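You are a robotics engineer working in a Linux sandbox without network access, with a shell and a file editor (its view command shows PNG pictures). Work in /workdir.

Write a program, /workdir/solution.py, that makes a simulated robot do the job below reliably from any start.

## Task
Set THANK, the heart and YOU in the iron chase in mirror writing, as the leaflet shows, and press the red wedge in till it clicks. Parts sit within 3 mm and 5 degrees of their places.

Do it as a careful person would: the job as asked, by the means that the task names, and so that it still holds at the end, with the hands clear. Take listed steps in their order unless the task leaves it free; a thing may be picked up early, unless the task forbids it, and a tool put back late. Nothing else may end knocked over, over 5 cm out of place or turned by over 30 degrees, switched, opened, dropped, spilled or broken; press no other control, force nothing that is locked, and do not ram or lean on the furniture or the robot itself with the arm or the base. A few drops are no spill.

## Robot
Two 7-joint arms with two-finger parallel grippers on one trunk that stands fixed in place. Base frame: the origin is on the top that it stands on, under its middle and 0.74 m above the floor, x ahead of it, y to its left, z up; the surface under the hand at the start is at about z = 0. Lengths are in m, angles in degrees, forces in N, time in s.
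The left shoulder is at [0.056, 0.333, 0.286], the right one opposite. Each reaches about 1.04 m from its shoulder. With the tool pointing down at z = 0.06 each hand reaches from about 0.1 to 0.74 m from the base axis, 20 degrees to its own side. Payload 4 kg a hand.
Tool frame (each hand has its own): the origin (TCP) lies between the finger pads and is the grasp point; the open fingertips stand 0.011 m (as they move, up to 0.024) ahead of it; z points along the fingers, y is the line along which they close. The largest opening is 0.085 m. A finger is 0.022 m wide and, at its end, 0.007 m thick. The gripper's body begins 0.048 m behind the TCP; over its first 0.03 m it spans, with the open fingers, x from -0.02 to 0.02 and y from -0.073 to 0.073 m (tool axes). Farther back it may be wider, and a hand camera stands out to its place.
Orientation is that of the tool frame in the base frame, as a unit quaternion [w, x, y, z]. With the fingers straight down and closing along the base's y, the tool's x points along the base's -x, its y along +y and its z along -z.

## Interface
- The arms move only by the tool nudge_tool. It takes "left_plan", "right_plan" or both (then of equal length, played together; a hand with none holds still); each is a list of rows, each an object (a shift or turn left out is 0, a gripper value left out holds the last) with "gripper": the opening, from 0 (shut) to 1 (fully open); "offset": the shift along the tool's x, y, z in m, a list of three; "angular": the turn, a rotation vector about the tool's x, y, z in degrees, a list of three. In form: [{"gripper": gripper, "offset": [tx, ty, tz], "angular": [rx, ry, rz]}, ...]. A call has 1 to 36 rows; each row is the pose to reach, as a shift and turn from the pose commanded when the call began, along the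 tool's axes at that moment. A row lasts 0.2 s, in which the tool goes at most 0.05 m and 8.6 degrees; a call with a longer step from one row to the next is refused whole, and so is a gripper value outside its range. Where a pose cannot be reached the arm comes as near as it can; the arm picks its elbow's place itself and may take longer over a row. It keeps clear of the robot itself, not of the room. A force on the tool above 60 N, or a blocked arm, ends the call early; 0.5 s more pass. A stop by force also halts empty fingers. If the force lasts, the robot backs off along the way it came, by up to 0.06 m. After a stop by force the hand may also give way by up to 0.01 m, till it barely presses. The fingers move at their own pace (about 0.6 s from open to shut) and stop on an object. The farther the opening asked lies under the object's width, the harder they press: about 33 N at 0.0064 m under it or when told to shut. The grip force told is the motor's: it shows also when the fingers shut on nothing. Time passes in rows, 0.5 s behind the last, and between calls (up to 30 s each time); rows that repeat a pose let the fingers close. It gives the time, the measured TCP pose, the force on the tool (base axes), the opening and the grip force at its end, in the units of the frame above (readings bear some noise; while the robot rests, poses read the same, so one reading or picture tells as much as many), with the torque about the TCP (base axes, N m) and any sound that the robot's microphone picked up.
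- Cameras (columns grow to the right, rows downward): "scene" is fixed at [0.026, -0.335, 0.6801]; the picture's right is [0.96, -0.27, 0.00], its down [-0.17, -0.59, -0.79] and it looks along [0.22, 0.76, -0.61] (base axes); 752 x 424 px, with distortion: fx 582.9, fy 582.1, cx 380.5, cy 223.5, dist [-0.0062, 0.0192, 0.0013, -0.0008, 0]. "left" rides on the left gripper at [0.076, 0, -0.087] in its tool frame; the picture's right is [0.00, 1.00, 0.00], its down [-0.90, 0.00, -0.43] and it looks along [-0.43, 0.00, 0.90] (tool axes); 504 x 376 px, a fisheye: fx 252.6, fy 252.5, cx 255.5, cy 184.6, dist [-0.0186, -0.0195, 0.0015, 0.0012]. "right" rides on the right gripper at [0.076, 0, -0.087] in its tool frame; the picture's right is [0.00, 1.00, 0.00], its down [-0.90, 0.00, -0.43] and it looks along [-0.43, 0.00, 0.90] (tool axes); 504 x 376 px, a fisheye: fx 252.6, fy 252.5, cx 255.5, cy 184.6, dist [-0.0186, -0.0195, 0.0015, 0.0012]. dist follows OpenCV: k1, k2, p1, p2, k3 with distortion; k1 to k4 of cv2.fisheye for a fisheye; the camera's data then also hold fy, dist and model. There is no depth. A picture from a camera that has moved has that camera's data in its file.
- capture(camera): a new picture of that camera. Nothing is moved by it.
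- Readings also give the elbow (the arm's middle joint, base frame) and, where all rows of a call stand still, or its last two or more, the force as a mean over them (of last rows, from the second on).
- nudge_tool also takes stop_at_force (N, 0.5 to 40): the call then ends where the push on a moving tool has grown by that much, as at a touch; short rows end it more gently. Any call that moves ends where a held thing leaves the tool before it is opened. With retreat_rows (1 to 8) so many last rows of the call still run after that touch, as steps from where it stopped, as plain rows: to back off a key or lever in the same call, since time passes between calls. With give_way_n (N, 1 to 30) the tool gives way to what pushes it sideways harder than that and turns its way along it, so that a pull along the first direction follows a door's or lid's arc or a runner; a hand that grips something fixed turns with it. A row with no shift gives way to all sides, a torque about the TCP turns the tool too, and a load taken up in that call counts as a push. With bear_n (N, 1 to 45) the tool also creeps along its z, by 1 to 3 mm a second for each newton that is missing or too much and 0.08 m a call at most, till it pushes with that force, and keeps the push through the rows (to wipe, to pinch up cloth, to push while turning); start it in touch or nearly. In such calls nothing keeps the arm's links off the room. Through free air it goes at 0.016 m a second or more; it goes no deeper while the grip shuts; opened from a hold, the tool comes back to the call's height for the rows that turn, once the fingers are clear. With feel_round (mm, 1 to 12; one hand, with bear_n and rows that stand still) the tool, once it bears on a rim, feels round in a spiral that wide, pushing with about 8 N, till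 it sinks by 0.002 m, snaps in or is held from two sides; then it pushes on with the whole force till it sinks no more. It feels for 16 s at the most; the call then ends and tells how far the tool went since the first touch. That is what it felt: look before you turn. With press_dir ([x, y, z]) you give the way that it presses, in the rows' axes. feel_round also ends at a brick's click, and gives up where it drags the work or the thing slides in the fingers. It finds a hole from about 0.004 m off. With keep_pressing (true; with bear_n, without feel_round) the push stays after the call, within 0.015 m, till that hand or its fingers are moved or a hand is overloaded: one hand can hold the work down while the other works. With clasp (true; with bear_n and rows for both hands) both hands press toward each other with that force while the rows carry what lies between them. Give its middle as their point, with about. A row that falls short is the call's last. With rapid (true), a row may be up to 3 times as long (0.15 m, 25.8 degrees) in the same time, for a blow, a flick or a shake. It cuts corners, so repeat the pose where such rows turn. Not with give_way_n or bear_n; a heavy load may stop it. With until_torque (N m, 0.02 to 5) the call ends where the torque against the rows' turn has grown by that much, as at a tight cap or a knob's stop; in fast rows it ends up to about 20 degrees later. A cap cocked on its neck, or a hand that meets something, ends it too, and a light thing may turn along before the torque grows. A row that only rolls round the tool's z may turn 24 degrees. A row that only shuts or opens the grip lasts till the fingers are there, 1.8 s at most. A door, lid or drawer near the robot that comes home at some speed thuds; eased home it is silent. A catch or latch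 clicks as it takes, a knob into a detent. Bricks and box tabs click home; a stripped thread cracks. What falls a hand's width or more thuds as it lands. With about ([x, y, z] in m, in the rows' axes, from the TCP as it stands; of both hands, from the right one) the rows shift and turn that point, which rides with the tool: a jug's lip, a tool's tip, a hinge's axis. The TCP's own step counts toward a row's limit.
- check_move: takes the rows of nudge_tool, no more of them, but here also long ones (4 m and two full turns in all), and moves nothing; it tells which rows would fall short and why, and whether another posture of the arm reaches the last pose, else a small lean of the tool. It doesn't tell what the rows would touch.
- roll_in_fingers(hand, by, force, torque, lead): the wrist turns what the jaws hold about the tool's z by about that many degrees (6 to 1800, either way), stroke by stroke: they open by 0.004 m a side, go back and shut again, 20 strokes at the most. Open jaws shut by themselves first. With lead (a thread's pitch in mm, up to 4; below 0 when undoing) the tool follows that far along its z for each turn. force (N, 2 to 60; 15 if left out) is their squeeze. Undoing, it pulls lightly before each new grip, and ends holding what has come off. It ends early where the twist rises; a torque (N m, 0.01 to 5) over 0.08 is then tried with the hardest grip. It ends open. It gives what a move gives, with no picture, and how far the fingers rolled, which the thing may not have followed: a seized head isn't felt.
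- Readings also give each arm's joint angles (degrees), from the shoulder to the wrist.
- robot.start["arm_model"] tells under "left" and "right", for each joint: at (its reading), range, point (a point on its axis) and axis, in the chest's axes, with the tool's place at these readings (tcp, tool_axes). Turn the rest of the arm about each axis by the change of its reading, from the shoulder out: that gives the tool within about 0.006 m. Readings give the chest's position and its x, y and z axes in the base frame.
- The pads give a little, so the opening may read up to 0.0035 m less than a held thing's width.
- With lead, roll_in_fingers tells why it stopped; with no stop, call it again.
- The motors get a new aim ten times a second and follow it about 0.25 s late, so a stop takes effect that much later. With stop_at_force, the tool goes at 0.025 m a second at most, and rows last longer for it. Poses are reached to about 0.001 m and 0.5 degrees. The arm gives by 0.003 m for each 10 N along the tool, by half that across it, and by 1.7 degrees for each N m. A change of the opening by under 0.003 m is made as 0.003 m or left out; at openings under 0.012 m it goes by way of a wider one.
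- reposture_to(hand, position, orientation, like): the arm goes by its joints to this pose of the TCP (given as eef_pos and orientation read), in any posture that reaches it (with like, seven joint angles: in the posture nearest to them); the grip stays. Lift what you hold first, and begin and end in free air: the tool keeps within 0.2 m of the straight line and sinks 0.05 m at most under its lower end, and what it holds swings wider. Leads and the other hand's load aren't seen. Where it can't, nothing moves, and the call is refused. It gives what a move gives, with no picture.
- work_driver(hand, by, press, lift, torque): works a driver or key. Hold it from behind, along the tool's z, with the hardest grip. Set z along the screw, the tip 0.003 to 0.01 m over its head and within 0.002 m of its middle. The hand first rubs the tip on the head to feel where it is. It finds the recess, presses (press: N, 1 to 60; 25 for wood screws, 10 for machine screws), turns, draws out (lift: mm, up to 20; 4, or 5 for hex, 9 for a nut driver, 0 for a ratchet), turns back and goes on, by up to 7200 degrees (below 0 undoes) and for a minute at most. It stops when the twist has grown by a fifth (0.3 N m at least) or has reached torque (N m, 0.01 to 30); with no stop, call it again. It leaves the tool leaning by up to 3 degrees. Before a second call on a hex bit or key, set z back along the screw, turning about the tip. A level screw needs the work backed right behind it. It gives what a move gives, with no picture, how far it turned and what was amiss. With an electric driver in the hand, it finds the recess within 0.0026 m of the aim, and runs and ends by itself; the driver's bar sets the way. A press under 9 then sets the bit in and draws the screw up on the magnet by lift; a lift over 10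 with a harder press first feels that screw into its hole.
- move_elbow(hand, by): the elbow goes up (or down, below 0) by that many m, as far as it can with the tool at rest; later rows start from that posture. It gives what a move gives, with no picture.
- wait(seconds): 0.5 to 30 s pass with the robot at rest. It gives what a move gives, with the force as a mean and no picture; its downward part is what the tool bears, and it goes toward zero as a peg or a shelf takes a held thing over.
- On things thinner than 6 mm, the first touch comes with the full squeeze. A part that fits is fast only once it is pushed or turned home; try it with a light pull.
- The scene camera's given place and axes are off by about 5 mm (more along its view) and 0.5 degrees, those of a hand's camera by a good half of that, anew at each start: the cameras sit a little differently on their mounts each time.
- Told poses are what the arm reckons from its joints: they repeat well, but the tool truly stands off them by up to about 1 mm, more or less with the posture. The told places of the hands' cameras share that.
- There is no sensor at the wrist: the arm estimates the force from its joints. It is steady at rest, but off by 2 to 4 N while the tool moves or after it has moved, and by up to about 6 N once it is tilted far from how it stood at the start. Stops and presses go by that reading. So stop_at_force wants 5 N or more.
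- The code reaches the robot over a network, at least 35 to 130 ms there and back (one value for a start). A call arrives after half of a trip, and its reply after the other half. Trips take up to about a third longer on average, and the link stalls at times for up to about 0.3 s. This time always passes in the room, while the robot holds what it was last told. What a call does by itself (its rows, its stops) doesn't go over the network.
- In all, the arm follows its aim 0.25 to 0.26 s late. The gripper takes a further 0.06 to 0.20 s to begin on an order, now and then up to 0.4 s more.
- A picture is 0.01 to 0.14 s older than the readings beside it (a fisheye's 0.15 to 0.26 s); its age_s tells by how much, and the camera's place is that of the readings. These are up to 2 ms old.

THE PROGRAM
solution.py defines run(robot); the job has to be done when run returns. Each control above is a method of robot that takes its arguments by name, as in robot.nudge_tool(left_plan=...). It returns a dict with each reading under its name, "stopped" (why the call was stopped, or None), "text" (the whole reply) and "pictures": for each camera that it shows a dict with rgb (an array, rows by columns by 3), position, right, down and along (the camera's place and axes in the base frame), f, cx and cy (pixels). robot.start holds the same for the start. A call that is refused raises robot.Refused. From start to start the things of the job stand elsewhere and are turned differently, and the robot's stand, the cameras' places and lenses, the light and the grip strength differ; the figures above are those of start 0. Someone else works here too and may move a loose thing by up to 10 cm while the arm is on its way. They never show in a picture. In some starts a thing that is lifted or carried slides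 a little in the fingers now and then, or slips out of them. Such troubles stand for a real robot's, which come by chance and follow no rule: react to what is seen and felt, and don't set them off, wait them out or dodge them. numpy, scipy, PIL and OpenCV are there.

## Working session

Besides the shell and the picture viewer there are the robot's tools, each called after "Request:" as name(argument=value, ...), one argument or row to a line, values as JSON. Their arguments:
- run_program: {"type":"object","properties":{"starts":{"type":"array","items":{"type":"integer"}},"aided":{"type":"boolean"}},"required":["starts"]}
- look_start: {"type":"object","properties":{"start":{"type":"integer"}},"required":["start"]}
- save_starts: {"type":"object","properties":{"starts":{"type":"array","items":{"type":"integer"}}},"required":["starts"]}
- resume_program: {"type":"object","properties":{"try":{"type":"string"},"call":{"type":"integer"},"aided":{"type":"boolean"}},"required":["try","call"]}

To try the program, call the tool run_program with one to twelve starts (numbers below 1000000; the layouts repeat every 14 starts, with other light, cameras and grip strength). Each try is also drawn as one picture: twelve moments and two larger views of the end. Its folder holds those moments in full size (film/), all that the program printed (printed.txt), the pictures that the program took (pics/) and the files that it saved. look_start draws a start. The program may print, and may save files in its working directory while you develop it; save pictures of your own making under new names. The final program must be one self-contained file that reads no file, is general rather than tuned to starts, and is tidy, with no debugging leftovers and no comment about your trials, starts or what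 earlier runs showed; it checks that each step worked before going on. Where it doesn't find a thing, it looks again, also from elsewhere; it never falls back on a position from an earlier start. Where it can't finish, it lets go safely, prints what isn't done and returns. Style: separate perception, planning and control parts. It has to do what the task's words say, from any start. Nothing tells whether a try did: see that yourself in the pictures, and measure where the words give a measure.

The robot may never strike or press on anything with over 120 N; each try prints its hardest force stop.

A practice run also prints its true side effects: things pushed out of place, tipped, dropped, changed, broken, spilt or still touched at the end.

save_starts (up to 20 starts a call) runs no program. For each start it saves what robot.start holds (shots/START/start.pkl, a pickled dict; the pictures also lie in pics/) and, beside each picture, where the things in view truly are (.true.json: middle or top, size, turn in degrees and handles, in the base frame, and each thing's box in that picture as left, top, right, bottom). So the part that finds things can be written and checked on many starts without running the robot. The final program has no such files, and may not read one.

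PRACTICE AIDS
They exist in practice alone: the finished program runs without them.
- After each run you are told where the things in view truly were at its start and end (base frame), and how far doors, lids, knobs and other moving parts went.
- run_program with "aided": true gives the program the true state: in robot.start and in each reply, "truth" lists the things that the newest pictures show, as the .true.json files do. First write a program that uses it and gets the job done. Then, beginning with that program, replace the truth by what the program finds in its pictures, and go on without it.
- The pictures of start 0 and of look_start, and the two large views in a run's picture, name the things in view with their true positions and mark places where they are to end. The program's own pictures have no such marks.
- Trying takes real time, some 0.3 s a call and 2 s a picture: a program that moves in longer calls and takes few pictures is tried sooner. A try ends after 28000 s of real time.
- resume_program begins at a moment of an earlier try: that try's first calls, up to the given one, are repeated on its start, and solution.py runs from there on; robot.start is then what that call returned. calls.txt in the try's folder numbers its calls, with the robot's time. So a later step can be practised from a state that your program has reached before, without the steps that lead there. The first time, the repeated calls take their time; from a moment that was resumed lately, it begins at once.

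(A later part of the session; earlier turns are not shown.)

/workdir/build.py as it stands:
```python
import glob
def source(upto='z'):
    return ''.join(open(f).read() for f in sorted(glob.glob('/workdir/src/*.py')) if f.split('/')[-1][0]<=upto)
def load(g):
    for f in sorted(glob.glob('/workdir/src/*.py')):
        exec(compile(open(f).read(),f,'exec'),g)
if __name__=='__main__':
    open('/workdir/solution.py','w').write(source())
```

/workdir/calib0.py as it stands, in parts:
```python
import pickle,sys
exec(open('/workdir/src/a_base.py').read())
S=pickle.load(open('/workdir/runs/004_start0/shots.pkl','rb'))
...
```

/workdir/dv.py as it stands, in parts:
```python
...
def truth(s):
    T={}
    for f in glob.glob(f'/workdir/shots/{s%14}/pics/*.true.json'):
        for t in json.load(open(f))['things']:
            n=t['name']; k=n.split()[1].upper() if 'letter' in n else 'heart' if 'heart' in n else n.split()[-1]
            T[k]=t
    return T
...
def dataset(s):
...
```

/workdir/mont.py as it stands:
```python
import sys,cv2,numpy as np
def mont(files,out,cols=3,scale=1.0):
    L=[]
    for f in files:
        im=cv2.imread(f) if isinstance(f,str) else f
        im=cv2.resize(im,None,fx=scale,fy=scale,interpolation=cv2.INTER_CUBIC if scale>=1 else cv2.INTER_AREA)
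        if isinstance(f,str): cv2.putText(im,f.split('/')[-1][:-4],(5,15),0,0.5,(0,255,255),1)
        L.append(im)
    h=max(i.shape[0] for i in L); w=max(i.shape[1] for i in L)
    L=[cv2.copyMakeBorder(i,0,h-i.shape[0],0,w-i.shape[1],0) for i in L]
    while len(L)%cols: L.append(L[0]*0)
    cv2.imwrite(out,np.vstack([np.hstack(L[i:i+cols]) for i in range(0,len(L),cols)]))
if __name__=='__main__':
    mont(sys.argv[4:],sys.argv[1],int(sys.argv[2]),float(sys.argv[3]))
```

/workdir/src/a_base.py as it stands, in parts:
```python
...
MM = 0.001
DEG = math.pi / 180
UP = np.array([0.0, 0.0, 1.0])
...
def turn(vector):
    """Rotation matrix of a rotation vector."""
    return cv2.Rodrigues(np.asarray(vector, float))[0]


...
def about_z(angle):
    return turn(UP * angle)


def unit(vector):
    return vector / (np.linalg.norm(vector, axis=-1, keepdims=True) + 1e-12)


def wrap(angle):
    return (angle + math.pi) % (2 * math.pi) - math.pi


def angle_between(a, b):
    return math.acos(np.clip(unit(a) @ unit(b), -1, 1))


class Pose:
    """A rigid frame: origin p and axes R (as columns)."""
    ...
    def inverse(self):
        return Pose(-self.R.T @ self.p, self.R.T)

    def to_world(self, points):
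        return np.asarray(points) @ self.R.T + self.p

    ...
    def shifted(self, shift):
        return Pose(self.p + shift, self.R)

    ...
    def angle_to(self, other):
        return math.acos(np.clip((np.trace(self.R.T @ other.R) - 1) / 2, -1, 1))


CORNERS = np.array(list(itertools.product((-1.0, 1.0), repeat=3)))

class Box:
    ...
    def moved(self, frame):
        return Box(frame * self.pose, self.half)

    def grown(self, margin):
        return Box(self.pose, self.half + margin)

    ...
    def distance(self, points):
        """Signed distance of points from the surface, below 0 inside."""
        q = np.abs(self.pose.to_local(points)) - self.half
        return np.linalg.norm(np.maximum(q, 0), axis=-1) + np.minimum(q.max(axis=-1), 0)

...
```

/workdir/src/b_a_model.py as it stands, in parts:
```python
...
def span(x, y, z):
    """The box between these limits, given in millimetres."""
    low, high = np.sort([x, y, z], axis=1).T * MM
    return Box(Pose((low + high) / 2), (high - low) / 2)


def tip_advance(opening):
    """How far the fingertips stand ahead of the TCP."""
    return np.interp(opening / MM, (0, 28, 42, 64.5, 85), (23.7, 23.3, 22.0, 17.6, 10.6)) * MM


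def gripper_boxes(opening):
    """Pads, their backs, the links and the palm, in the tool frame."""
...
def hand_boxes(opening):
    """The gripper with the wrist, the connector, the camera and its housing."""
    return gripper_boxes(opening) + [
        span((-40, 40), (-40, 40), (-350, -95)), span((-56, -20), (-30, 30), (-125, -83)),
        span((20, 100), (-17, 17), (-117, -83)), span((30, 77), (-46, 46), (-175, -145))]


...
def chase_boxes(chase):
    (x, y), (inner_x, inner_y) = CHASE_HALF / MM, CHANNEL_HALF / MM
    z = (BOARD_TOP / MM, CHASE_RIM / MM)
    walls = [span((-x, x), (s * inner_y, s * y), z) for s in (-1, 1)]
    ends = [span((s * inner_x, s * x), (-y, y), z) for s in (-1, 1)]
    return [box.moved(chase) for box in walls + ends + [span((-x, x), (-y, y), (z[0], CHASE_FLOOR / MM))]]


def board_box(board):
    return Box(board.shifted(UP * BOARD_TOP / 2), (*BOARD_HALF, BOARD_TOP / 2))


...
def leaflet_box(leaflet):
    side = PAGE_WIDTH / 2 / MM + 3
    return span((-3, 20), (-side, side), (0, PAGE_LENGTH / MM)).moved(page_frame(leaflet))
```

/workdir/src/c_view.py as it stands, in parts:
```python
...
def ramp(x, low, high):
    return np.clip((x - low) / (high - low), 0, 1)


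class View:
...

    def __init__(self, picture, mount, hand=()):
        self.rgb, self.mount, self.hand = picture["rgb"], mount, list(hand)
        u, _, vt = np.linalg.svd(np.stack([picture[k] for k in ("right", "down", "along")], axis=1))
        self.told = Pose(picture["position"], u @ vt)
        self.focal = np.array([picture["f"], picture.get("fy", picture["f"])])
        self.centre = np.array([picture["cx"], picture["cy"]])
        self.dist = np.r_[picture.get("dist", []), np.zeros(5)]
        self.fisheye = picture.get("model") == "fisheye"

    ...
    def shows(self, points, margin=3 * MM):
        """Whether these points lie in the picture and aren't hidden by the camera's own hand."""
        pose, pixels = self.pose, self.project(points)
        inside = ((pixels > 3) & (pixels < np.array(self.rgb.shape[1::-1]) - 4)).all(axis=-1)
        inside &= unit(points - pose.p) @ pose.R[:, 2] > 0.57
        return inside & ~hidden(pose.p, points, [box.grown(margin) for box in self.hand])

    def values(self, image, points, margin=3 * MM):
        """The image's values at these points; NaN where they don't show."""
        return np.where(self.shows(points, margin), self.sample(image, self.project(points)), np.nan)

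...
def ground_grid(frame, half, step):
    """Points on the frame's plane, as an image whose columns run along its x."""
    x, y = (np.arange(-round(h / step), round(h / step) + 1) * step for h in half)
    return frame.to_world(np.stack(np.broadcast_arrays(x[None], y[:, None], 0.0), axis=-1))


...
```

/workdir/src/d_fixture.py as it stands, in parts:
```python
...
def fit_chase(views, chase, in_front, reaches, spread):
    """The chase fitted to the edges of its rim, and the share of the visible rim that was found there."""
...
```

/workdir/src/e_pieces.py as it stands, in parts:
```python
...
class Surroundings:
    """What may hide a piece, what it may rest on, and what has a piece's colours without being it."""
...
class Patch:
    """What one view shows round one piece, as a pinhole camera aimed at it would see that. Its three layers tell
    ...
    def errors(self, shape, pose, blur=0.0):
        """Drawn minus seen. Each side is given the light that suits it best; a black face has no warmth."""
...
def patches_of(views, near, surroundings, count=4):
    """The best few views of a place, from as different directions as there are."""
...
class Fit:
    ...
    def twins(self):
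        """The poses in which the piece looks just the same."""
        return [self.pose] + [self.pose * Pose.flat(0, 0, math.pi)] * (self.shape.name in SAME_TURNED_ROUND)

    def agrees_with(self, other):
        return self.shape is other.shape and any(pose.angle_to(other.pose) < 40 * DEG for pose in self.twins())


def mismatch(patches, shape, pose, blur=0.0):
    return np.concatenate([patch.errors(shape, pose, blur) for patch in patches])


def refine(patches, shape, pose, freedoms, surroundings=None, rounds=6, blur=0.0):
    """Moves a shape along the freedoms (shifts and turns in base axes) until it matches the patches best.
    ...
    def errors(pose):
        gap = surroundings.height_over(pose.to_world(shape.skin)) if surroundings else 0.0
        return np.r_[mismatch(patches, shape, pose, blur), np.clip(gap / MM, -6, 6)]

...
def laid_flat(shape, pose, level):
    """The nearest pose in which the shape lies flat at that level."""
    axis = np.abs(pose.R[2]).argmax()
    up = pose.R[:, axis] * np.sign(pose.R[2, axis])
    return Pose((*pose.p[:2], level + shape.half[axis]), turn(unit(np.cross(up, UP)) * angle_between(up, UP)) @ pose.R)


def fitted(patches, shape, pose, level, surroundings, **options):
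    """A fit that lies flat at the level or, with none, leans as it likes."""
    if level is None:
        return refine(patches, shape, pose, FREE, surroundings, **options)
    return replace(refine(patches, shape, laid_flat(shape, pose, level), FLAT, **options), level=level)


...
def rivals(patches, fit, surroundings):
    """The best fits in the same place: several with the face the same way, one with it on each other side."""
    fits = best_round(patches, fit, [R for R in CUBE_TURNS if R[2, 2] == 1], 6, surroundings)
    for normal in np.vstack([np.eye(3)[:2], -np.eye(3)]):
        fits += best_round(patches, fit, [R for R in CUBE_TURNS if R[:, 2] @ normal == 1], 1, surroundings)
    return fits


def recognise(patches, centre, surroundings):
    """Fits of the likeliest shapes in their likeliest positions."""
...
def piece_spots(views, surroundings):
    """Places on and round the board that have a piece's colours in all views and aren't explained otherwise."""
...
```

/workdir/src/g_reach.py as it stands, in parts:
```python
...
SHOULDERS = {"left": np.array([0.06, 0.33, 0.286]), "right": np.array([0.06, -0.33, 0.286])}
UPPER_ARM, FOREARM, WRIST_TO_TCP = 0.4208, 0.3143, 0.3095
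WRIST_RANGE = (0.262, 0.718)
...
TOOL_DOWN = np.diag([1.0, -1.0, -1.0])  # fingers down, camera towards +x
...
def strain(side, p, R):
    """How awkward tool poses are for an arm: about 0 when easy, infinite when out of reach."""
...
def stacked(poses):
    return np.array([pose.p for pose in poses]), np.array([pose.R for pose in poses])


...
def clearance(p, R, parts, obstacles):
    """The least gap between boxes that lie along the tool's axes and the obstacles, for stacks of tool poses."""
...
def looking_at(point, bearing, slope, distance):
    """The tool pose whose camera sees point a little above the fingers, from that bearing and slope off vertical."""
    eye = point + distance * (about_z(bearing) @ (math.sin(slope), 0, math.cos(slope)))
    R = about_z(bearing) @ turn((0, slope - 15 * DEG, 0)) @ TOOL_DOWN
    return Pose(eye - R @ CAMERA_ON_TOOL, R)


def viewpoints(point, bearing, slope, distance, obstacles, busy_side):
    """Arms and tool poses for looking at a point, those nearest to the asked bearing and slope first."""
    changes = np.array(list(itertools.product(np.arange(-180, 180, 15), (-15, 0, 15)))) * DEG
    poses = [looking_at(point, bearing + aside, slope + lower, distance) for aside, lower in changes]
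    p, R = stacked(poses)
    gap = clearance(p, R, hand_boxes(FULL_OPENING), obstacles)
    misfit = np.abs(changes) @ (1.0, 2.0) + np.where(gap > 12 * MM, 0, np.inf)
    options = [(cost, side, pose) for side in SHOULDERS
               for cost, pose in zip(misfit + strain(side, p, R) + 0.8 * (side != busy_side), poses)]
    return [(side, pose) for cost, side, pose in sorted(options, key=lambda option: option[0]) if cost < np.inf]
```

View /workdir/start0/pics/000_right.png

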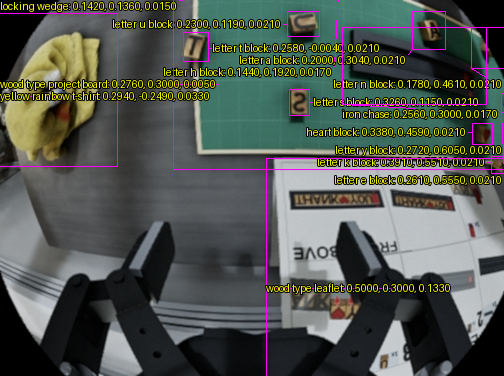

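```bash
cd /workdir && cat > src/f_scene.py <<'E'


# ======================================================================================================
# Perception: keeping track of where everything is
# ======================================================================================================

CLEAR_LEAD = 1.35  # by this factor a fit has to beat every other reading of a piece
POOR_FIT = 0.4  # a fit that leaves this share of a patch unexplained is no piece


@dataclass(eq=False)
class Piece:
    fit: Fit
    views: list  # the pictures since it last moved
    read: bool = False  # whether its kind and its way up are known
    guesses: list = field(default_factory=list)  # the fits that those pictures don't rule out
    looks: list = field(default_factory=list)  # the directions from which a closer look has been tried
    moves: int = 0

    @property
    def name(self):
        return self.fit.shape.name

    @property
    def upright(self):
        return self.fit.pose.R[2, 2] > 0.7


class Scene:
    def __init__(self, board, chase, leaflet):
        self.board, self.chase, self.leaflet = board, chase, leaflet
        self.pieces, self.last_seen = [], {}

    def others(self, piece):
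        return [other for other in self.pieces if other is not piece]

    def surroundings(self, piece=None):
        return Surroundings(self.board, self.chase, self.leaflet, [other.fit.box for other in self.others(piece)])

    def named(self, name):
        return next((piece for piece in self.pieces if piece.read and piece.name == name), None)

    def slot(self, name):
        """Where a piece belongs: the type is set close from the start of the line, the wedge fills the rest."""
        before = sum(2 * SHAPES[other].half[0] + 0.1 * MM for other in LINE[:LINE.index(name)])
        half = SHAPES[name].half
        x = CHANNEL_HALF[0] - before - half[0]
        if name == LINE[-1]:
            x = (x + half[0] - CHANNEL_HALF[0]) / 2
        return self.chase * Pose((x, 0, CHASE_FLOOR + half[2]))

    def is_set(self, piece):
        if piece is None or piece.name not in LINE or piece.fit.level != CHASE_FLOOR:
            return False
        slot = self.slot(piece.name)
        return np.linalg.norm(piece.fit.pose.p - slot.p) < 3 * MM and any(
            pose.angle_to(slot) < 7 * DEG for pose in piece.fit.twins())

    def remove(self, piece):
        self.pieces.remove(piece)
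        self.last_seen[piece.name] = piece.fit.pose.p

    def add_pieces(self, views):
        new = [Piece(Fit(PLAIN_BLOCK, Pose(spot)), list(views)) for spot in piece_spots(views, self.surroundings())]
        self.pieces += new
        for piece in new:
            self.identify(piece)

    def identify(self, piece):
        """Fits the piece to all its views. What was thought so far stands unless something else fits clearly better."""
        old, surroundings, new = piece.fit, self.surroundings(piece), piece.fit.shape is PLAIN_BLOCK
        patches = patches_of(piece.views, old.box.grown(5 * MM if new else 3 * MM), surroundings)
        if not patches:
            return self.remove(piece) if new else None
        taken = {other.name for other in self.others(piece) if other.read}

        def doubt(fit):
            return fit.doubt * (1.25 if fit.shape.name in taken else 1)

        kept = [] if new else [fitted(patches, old.shape, old.pose, old.level, surroundings)]
        fits = sorted(kept + (rivals(patches, kept[0], surroundings) if piece.read else
                              recognise(patches, old.pose.p, surroundings)), key=doubt)
        stands = kept and kept[0].doubt < (1.3 if piece.read else 1.1) * doubt(fits[0])
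        piece.fit = best = kept[0] if stands else fits[0]
        note("identify", piece, fits, patches)  # dev
        if best.cost > POOR_FIT * sum(patch.unexplained for patch in patches):
            return self.remove(piece)
        piece.guesses = [fit for fit in fits if doubt(fit) < CLEAR_LEAD * doubt(best)]
        face_seen = not best.shape.face.size or any(
            patch.distance < 0.3 and patch.frame.R[:, 2] @ best.pose.R[:, 2] < -0.5 for patch in patches)
        piece.read = bool(piece.read and stands) or face_seen and all(best.agrees_with(fit) for fit in piece.guesses)
        for other in self.others(piece):
            other.read = other.read and not (piece.read and other.name == piece.name)

    def take_in(self, view):
        """Forgets the pieces that the view shows to be gone and adds those that it newly shows."""
        for piece in list(self.pieces):
            for patch in patches_of([view], piece.fit.box.grown(3 * MM), self.surroundings(piece)):
                cost = np.square(patch.errors(piece.fit.shape, piece.fit.pose, 2.0)).sum()
                if patch.visible > 0.7 and cost > 0.6 * patch.unexplained + 60 * patch.worth ** 2:
                    note("gone", piece, cost, patch.unexplained, patch.distance)  # dev
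                    self.remove(piece)
                else:
                    piece.views.append(view)
        self.add_pieces([view])

    def confirm(self, piece, view):
        """Measures a piece in a close view that has been taken in. Tells whether it is there as it was thought to be."""
        if piece not in self.pieces:
            return False
        old, surroundings = piece.fit, self.surroundings(piece)
        close = patches_of([view], old.box.grown(3 * MM), surroundings)
        if not close:
            note("unseen", piece)  # dev
            return True
        glimpse = refine(close, old.shape, refine(close, old.shape, old.pose, FLAT, blur=2.0).pose, FLAT)
        note("confirm", piece, glimpse, close)  # dev
        if not near(glimpse.pose, old.pose, 5 * MM, 10 * DEG) or glimpse.cost > 0.3 * close[0].unexplained:
            piece.views, piece.looks, piece.read = [view], [], False
        self.identify(piece)
        if piece.read and piece.fit.level is not None:
            piece.fit = fitted(close, piece.fit.shape, piece.fit.pose, piece.fit.level, surroundings)
        return piece in self.pieces and piece.fit.shape is old.shape and near(piece.fit.pose, old.pose, 7 * MM, 12 * DEG)

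    def chase_gone(self, view):
        """Whether the mat shows where the chase's rim should be."""
        rim = self.chase.to_world(CHASE_OUTER[0] - 6 * MM * CHASE_OUTER[1])
        green = view.values(view.green, rim[np.linalg.norm(rim - view.pose.p, axis=1) < 0.3])
        return (green > 0.7).sum() > 12 + 0.15 * np.isfinite(green).sum()

    def measure_chase(self, views):
        """Fits the chase anew; what stands in it is taken to have moved along. Tells whether its rim was found."""
        chase, share = fit_chase(views, self.chase, [piece.fit.box for piece in self.pieces], (5, 4, 3, 2), 2 * MM)
        note("chase", self.chase, chase, share)  # dev
        if share > 0.5:
            for piece in self.pieces:
                if piece.fit.level == CHASE_FLOOR:
                    piece.fit = replace(piece.fit, pose=chase * self.chase.inverse() * piece.fit.pose)
            self.chase = chase
        return share > 0.5

    def measure_hold(self, view, shape, tool, hold):
        """A held piece's pose in the tool frame: as it was grasped, unless the view shows that it has slid."""
        bare = copy.copy(view)
        bare.load, expected = [], tool * hold
        patches = [Patch(bare, Box(expected, shape.half).grown(3 * MM), self.surroundings())]
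        freedoms = np.array([np.r_[tool.R[:, 0], 0, 0, 0], np.r_[tool.R[:, 2], 0, 0, 0], np.r_[0, 0, 0, tool.R[:, 1]]])
        fit = refine(patches, shape, refine(patches, shape, expected, freedoms, blur=2.0).pose, freedoms)
        as_grasped = np.square(mismatch(patches, shape, expected)).sum()
        note("hold", shape, tool, hold, fit, as_grasped, patches)  # dev
        slid = fit.cost < 0.6 * as_grasped and not near(fit.pose, expected, 1.5 * MM, 4 * DEG)
        return tool.inverse() * fit.pose if slid else hold
E
cat > src/h_grasp.py <<'E'


# ======================================================================================================
# Planning: where to look, how to grasp and where to put a piece down on its way
# ======================================================================================================

CARRY_HEIGHT = 54 * MM  # of a carried piece's underside
FINGER_ROOM = 12 * MM  # the jaws open by this much more than a piece is wide
SETTING_DEPTH = 8 * MM  # how far down a piece the fingers reach to set it; the rim lies just under that
MOST_TILT = 56 * DEG
LEAST_GAP = 0.5 * MM


def obstacles(scene, piece=None):
    """All that the hand has to keep clear of, but for this piece. Well beyond the board's ends it stays high."""
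    pieces = [other.fit.box.grown(0 if scene.is_set(other) else 2 * MM if other.read else 3.5 * MM)
              for other in scene.others(piece)]
    beyond = [span((s * 440, s * 900), (-300, 300), (0, 120)).moved(scene.board) for s in (-1, 1)]
    beyond = [box for box in beyond if piece is None or box.distance(piece.fit.pose.p) > 50 * MM]
    return [TABLE, board_box(scene.board), leaflet_box(scene.leaflet).grown(6 * MM), *ROBOT_BOXES, *beyond,
            *chase_boxes(scene.chase), *pieces]


def survey_stations(board, number):
    """Points of the board and directions to see them from, that cover it; each round's differ from the last."""
    return [(board.to_world((0.3 - 0.075 * i, (-0.1, 0.06)[(i + number) % 2], 0.02)),
             direction_of(board.yaw + (180, 80, 250, 150)[(i + number // 2) % 4] * DEG, 15 * DEG)) for i in range(9)]


def next_look(piece):
    """A direction, not tried yet, from which a piece might be read; the wedge's way up shows at its ends."""
    for fit in piece.guesses:
        x, y, normal = fit.pose.R.T
        if not fit.shape.face.size:
            ways = [UP + y, UP - y]
        elif normal[2] > 0.7:
            ways = [normal + 0.45 * aside for aside in (x, -x, y, -y)]
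        else:
            ways = [UP + normal]
        for way in ways:
            if way[2] > 0.5 and all(angle_between(way, tried) > 25 * DEG for tried in piece.looks):
                return unit(way)
    return None


@dataclass(eq=False)
class Grasp:
    tool: Pose  # in the piece's frame
    width: float
    cost: float
    sets: bool  # whether the piece can be set in the chase with it


def grasps_of(shape):
    def grasp(closing, approach, tip, cost, sets=False):
        width = 2 * abs(closing @ shape.half)
        R = np.stack([np.cross(closing, approach), closing, approach], axis=1)
        return Grasp(Pose(tip - approach * tip_advance(width), R), width, cost, sets)

    grasps, axes = [], np.eye(3)
    for axis, sign, angle in itertools.product(range(3), (-1, 1), np.arange(0, 360, 15) * DEG):
        approach = turn(axes[axis] * angle) @ axes[axis - 1]
        middle = shape.middle * (1 - axes[axis])
        on_face = 0.4 * (axis == 2 and shape.face.size > 0)
        grasps += [grasp(sign * axes[axis], approach, middle + reach * MM * approach, cost + on_face)
                   for reach, cost in ((4, 0), (0, 0.08), (-3.5, 0.25))]
    shoulder = shape.half[2] + 2 * shape.middle[2]
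    for sign, tilt, neighbour in itertools.product((-1, 1), np.arange(-18, 25, 6) * DEG, (-1, 1)):
        slope = np.array([math.cos(tilt), 0, -math.sin(tilt)]) * PAD_HALF_WIDTH
        x = shape.half[0] - 1.2 * MM - slope[0] - max(0, SETTING_DEPTH * math.tan(tilt))
        tip = np.array([neighbour * x, 0, shoulder - SETTING_DEPTH + abs(slope[2])])
        approach = -np.array([neighbour * math.sin(tilt), 0, math.cos(tilt)])
        grasps.append(grasp(sign * axes[1], approach, tip, 0.1 + abs(tilt) * (0.6 if tilt > 0 else 1.5), True))
    return grasps


def grasping_parts(width):
    """The open hand with a margin round its far parts, and the shut pads."""
    hand = hand_boxes(width + FINGER_ROOM)
    return hand[:6] + [box.grown(3 * MM) for box in hand[6:]] + gripper_boxes(width)[:2]


def grasp_costs(grasps, places, things):
    """What each grasp costs each arm at each of some places close together; infinite where it can't be made."""
    (p, R), (offset, turned) = stacked(places), stacked([grasp.tool for grasp in grasps])
    things = [box for box in things if box.distance(p[0]) < 0.13 or box.corners()[:, 2].max() > 60 * MM]
    p, R = p[:, None] + np.einsum("pij,gj->pgi", R, offset), R[:, None] @ turned
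    tilt, widths = np.arccos(np.clip(-R[..., 2, 2], -1, 1)), np.array([grasp.width for grasp in grasps])
    costs = np.full((*tilt.shape, len(SIDES)), np.inf)
    for width in np.unique(widths):
        which = (tilt < MOST_TILT) & (widths == width)
        gap = clearance(p[which], R[which], grasping_parts(width), things)
        cost = np.where(gap > LEAST_GAP, 0.5 * ramp(-gap, -5 * MM, 0), np.inf) + 0.4 * ramp(tilt[which], 0.2, 1)
        costs[which] = cost[:, None] + np.stack([np.maximum(strain(side, p[which], R[which]), strain(
            side, p[which] + UP * 45 * MM, R[which])) for side in SIDES], axis=1)
    return costs + np.array([grasp.cost for grasp in grasps])[:, None]


def free_spots(scene, piece):
    """A few points on the mat, well apart, with the most room round them."""
    points = ground_grid(scene.board.shifted(UP * BOARD_TOP), BOARD_HALF - 30 * MM, 15 * MM).reshape(-1, 3)
    low = [other.fit.box for other in scene.others(piece)] + chase_boxes(scene.chase)
    tall = ROBOT_BOXES + [leaflet_box(scene.leaflet)]
    room = np.min([box.distance(points) for box in low] + [0.6 * box.distance(points) for box in tall], axis=0)
    room = np.where(room > 30 * MM, np.minimum(room, 65 * MM) - 0.01 * np.linalg.norm(points - piece.fit.pose.p, axis=1), 0)
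    spots = []
    while len(spots) < 7 and room.max() > 0:
        spots.append(points[room.argmax()])
        room[np.linalg.norm(points - spots[-1], axis=1) < 85 * MM] = 0
    return spots


@dataclass
class Step:
    side: str
    grasp: Grasp
    place: Fit


class Routes:
    """The ways of getting a piece into its slot: at once, or by putting it down and taking it anew on the way."""

    def __init__(self, scene, piece):
        self.scene, self.piece, self.shape = scene, piece, piece.fit.shape
        self.grasps = grasps_of(self.shape)
        self.pick_costs = grasp_costs(self.grasps, [piece.fit.pose], obstacles(scene, piece))[0]

    @cached_property
    def slots(self):
        """The piece's poses in its slot, and the costs of setting it so."""
        poses = Fit(self.shape, self.scene.slot(self.shape.name if self.shape.name in LINE else LINE[0])).twins()
        slot = Box(poses[0], self.shape.half)
        things = [box for box in obstacles(self.scene, self.piece) if slot.distance(box.pose.p) > 60 * MM
                  or box.half.max() > 20 * MM]
        neighbour = Box(slot.pose * Pose((slot.half[0] + 10 * MM, 0, 0)), (10 * MM, *slot.half[1:]))
        costs = grasp_costs(self.grasps, poses, things + [neighbour])
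        costs[:, [not grasp.sets for grasp in self.grasps]] = np.inf
        return [Fit(self.shape, pose, level=CHASE_FLOOR) for pose in poses], costs

    @cached_property
    def stages(self):
        """Poses on free spots, and the costs of putting the piece there and of all the moves that are then left."""
        turns = [about_z(yaw * DEG) @ R for R in CUBE_TURNS if R[2, 2] > -1 for yaw in (0, 30, 60)]
        things, poses, costs = obstacles(self.scene, self.piece), [], [self.slots[1][:0]]
        for spot in free_spots(self.scene, self.piece):
            poses += [laid_flat(self.shape, Pose(spot, R), BOARD_TOP) for R in turns]
            costs.append(grasp_costs(self.grasps, poses[-len(turns):], things))
        costs, left = np.concatenate(costs), np.full(len(poses), 20.0)
        for _ in range(4):
            onward = np.concatenate([self.slots[1], costs + left[:, None, None]]).min(axis=0)
            left = np.minimum(left, 1 + (costs + onward).min(axis=(1, 2)))
        left += [0.5 * np.linalg.norm(pose.p - self.piece.fit.pose.p) for pose in poses]
        return [Fit(self.shape, pose, level=BOARD_TOP) for pose in poses], costs + left[:, None, None]

    def steps(self, may_set, may_turn_over=True, held=None):
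        """Next steps, the cheapest first. With held, only those that go on with that step's arm and grasp."""
        first = self.pick_costs
        if held:
            first = np.full(first.shape, np.inf)
            first[self.grasps.index(held.grasp), SIDES.index(held.side)] = 0
        for kind in ("slots", "stages")[0 if may_set else 1:]:
            places, costs = getattr(self, kind)
            totals = costs + first
            for index in np.argsort(totals, axis=None)[:np.isfinite(totals).sum()]:
                place, grasp, side = np.unravel_index(index, totals.shape)
                if may_turn_over or places[place].pose.R[2] @ self.piece.fit.pose.R[2] > 0.7:
                    yield Step(SIDES[side], self.grasps[grasp], places[place])


def raised(tool, box):
    """The tool pose straight above this one at which a piece held as this box is carried."""
    return tool.shifted(UP * max(CARRY_HEIGHT - box.corners()[:, 2].min(), 35 * MM))


def backed_off(tool):
    """The tool pose from which open fingers slide down over a piece without moving across it."""
    way = unit(UP - tool.R[:, 1] * tool.R[2, 1])
    return tool.shifted(way * 45 * MM)


def pressing_poses(scene, wedge):
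    """Arms and tool poses whose shut fingertips stand on the middle of the wedge, the easiest first."""
    top, options = scene.slot(wedge.name) * Pose((-MM, 0, wedge.fit.shape.half[2])), []
    for tilt, roll in itertools.product(np.arange(-18, 19, 6) * DEG, np.arange(4) * math.pi / 2):
        R = top.R @ turn((0, tilt, 0)) @ about_z(roll) @ TOOL_DOWN
        corners = CORNERS * (PAD_HALF_WIDTH, 7 * MM, 0) @ R.T + tip_advance(0) * R[:, 2]
        tool = Pose(top.p - corners[corners[:, 2] < corners[:, 2].min() + 0.1 * MM].mean(axis=0), R)
        if clearance(*stacked([tool]), hand_boxes(0), obstacles(scene, wedge))[0] > 2 * MM:
            options += [(float(strain(side, tool.p, tool.R)) + abs(tilt) / 2, side, tool) for side in SIDES]
    return [(side, tool) for cost, side, tool in sorted(options, key=lambda option: option[0]) if cost < np.inf]
E
python3 - <<'E'
p='src/a_base.py'; s=open(p).read()
s=s.replace('''CORNERS = np''','''def near(a, b, distance, angle):
    return np.linalg.norm(a.p - b.p) < distance and a.angle_to(b) < angle


CORNERS = np''',1)
s=s.replace('''def angle_between''','''def direction_of(bearing, slope):
    """The unit vector that is tipped off the vertical by slope, towards that bearing."""
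    return about_z(bearing) @ (math.sin(slope), 0, math.cos(slope))


def angle_between''',1)
open(p,'w').write(s)
p='src/c_view.py'; s=open(p).read()
s=s.replace('''    def __init__(self, picture, mount, hand=()):
        self.rgb, self.mount, self.hand = picture["rgb"], mount, list(hand)''','''    def __init__(self, picture, mount, hand=(), load=()):
        self.rgb, self.mount, self.hand, self.load = picture["rgb"], mount, list(hand), list(load)''')
s=s.replace("for box in self.hand])","for box in self.hand + self.load])").replace("aren't hidden by the camera's own hand.","aren't hidden by the camera's hand or what that holds.")
open(p,'w').write(s)
p='src/g_reach.py'; s=open(p).read()
s=s.replace("UPPER_ARM, FOREARM, WRIST_TO_TCP =","SIDES = tuple(SHOULDERS)\nUPPER_ARM, FOREARM, WRIST_TO_TCP =")
s=s.replace("    eye = point + distance * (about_z(bearing) @ (math.sin(slope), 0, math.cos(slope)))\n","    eye = point + distance * direction_of(bearing, slope)\n")
i=s.index("def viewpoints")
s=s[:i]+'''def viewpoints(point, direction, distance, leeway, obstacles, busy_side):
    """Arms and tool poses that see a point from within leeway of that direction, the best first."""
    options = []
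    for bearing, slope in itertools.product(np.arange(0, 360, 15) * DEG, np.arange(0, 61, 15) * DEG):
        misfit = angle_between(direction_of(bearing, slope), direction)
        if misfit < leeway:
            aside = abs(wrap(bearing - math.atan2(direction[1], direction[0])))
            options.append((2 * misfit + 0.6 * aside, looking_at(point, bearing, slope, distance)))
    p, R = stacked([pose for _, pose in options])
    blocked = np.where(clearance(p, R, hand_boxes(FULL_OPENING), obstacles) > 12 * MM, 0, np.inf)
    options = [(misfit + cost, side, pose) for side in SIDES
               for (misfit, pose), cost in zip(options, blocked + strain(side, p, R) + 0.8 * (side != busy_side))]
    return [(side, pose) for cost, side, pose in sorted(options, key=lambda option: option[0]) if cost < np.inf]
'''
open(p,'w').write(s)
E
cat > t.py <<'E'
from dv import *
def note(*a): pass
for s in map(int,sys.argv[1:]):
    V,b,c,l=dataset(s); T=truth(s); t0=time.time()
    sc=Scene(b,c,l); sc.add_pieces([v for v in V[3:] if v.tag[0]=='S'])
    print(s,len(sc.pieces),round(time.time()-t0))
    pickle.dump([(p.name,p.fit.pose.p,p.fit.pose.R,p.fit.level,p.read) for p in sc.pieces],open(f'v/sc{s}.pkl','wb'))
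    for p in sc.pieces:
        k=min((k for k in T if k in SHAPES),key=lambda k:np.linalg.norm(T[k]['centre']-p.fit.pose.p))
        if k in 'SE': continue
        t0=time.time(); r=Routes(sc,p); st=next(r.steps(p.read and p.fit.level is not None,p.read),None)
        if st is None: print('  ',k,p.name,p.read,'NONE',np.isfinite(r.pick_costs).sum()); continue
        tool=p.fit.pose*st.grasp.tool; t2=st.place.pose*st.grasp.tool
        print('  ',k,p.name,p.read,(p.fit.pose.p*1000).round(),T[k]['tilt'],st.side,'w',st.grasp.width,'tilt',round(angle_between(tool.R[:,2],-UP)/DEG),round(angle_between(t2.R[:,2],-UP)/DEG),'slot' if st.place.level==CHASE_FLOOR else ((st.place.pose.p*1000).round(),st.place.pose.R[2].round()),np.isfinite(r.pick_costs).sum(),round(time.time()-t0,1))
E
export OMP_NUM_THREADS=1 OPENBLAS_NUM_THREADS=1; (python3 t.py 14 15 > v/o1.txt 2>&1 &  python3 t.py 21 23 > v/o2.txt 2>&1; wait); cat v/o1.txt v/o2.txt
```

```text
Traceback (most recent call last):
  File "/workdir/t.py", line 5, in <module>
    sc=Scene(b,c,l); sc.add_pieces([v for v in V[3:] if v.tag[0]=='S'])
                     ~~~~~~~~~~~~~^^^^^^^^^^^^^^^^^^^^^^^^^^^^^^^^^^^^^
  File "/workdir/src/f_scene.py", line 67, in add_pieces
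    self.identify(piece)
    ~~~~~~~~~~~~~^^^^^^^
  File "/workdir/src/f_scene.py", line 85, in identify
    note("identify", piece, fits, patches)  # dev
    ^^^^
NameError: name 'note' is not defined. Did you mean: 'None'?
Traceback (most recent call last):
  File "/workdir/t.py", line 5, in <module>
    sc=Scene(b,c,l); sc.add_pieces([v for v in V[3:] if v.tag[0]=='S'])
                     ~~~~~~~~~~~~~^^^^^^^^^^^^^^^^^^^^^^^^^^^^^^^^^^^^^
  File "/workdir/src/f_scene.py", line 67, in add_pieces
    self.identify(piece)
    ~~~~~~~~~~~~~^^^^^^^
  File "/workdir/src/f_scene.py", line 85, in identify
    note("identify", piece, fits, patches)  # dev
    ^^^^
NameError: name 'note' is not defined. Did you mean: 'None'?
```

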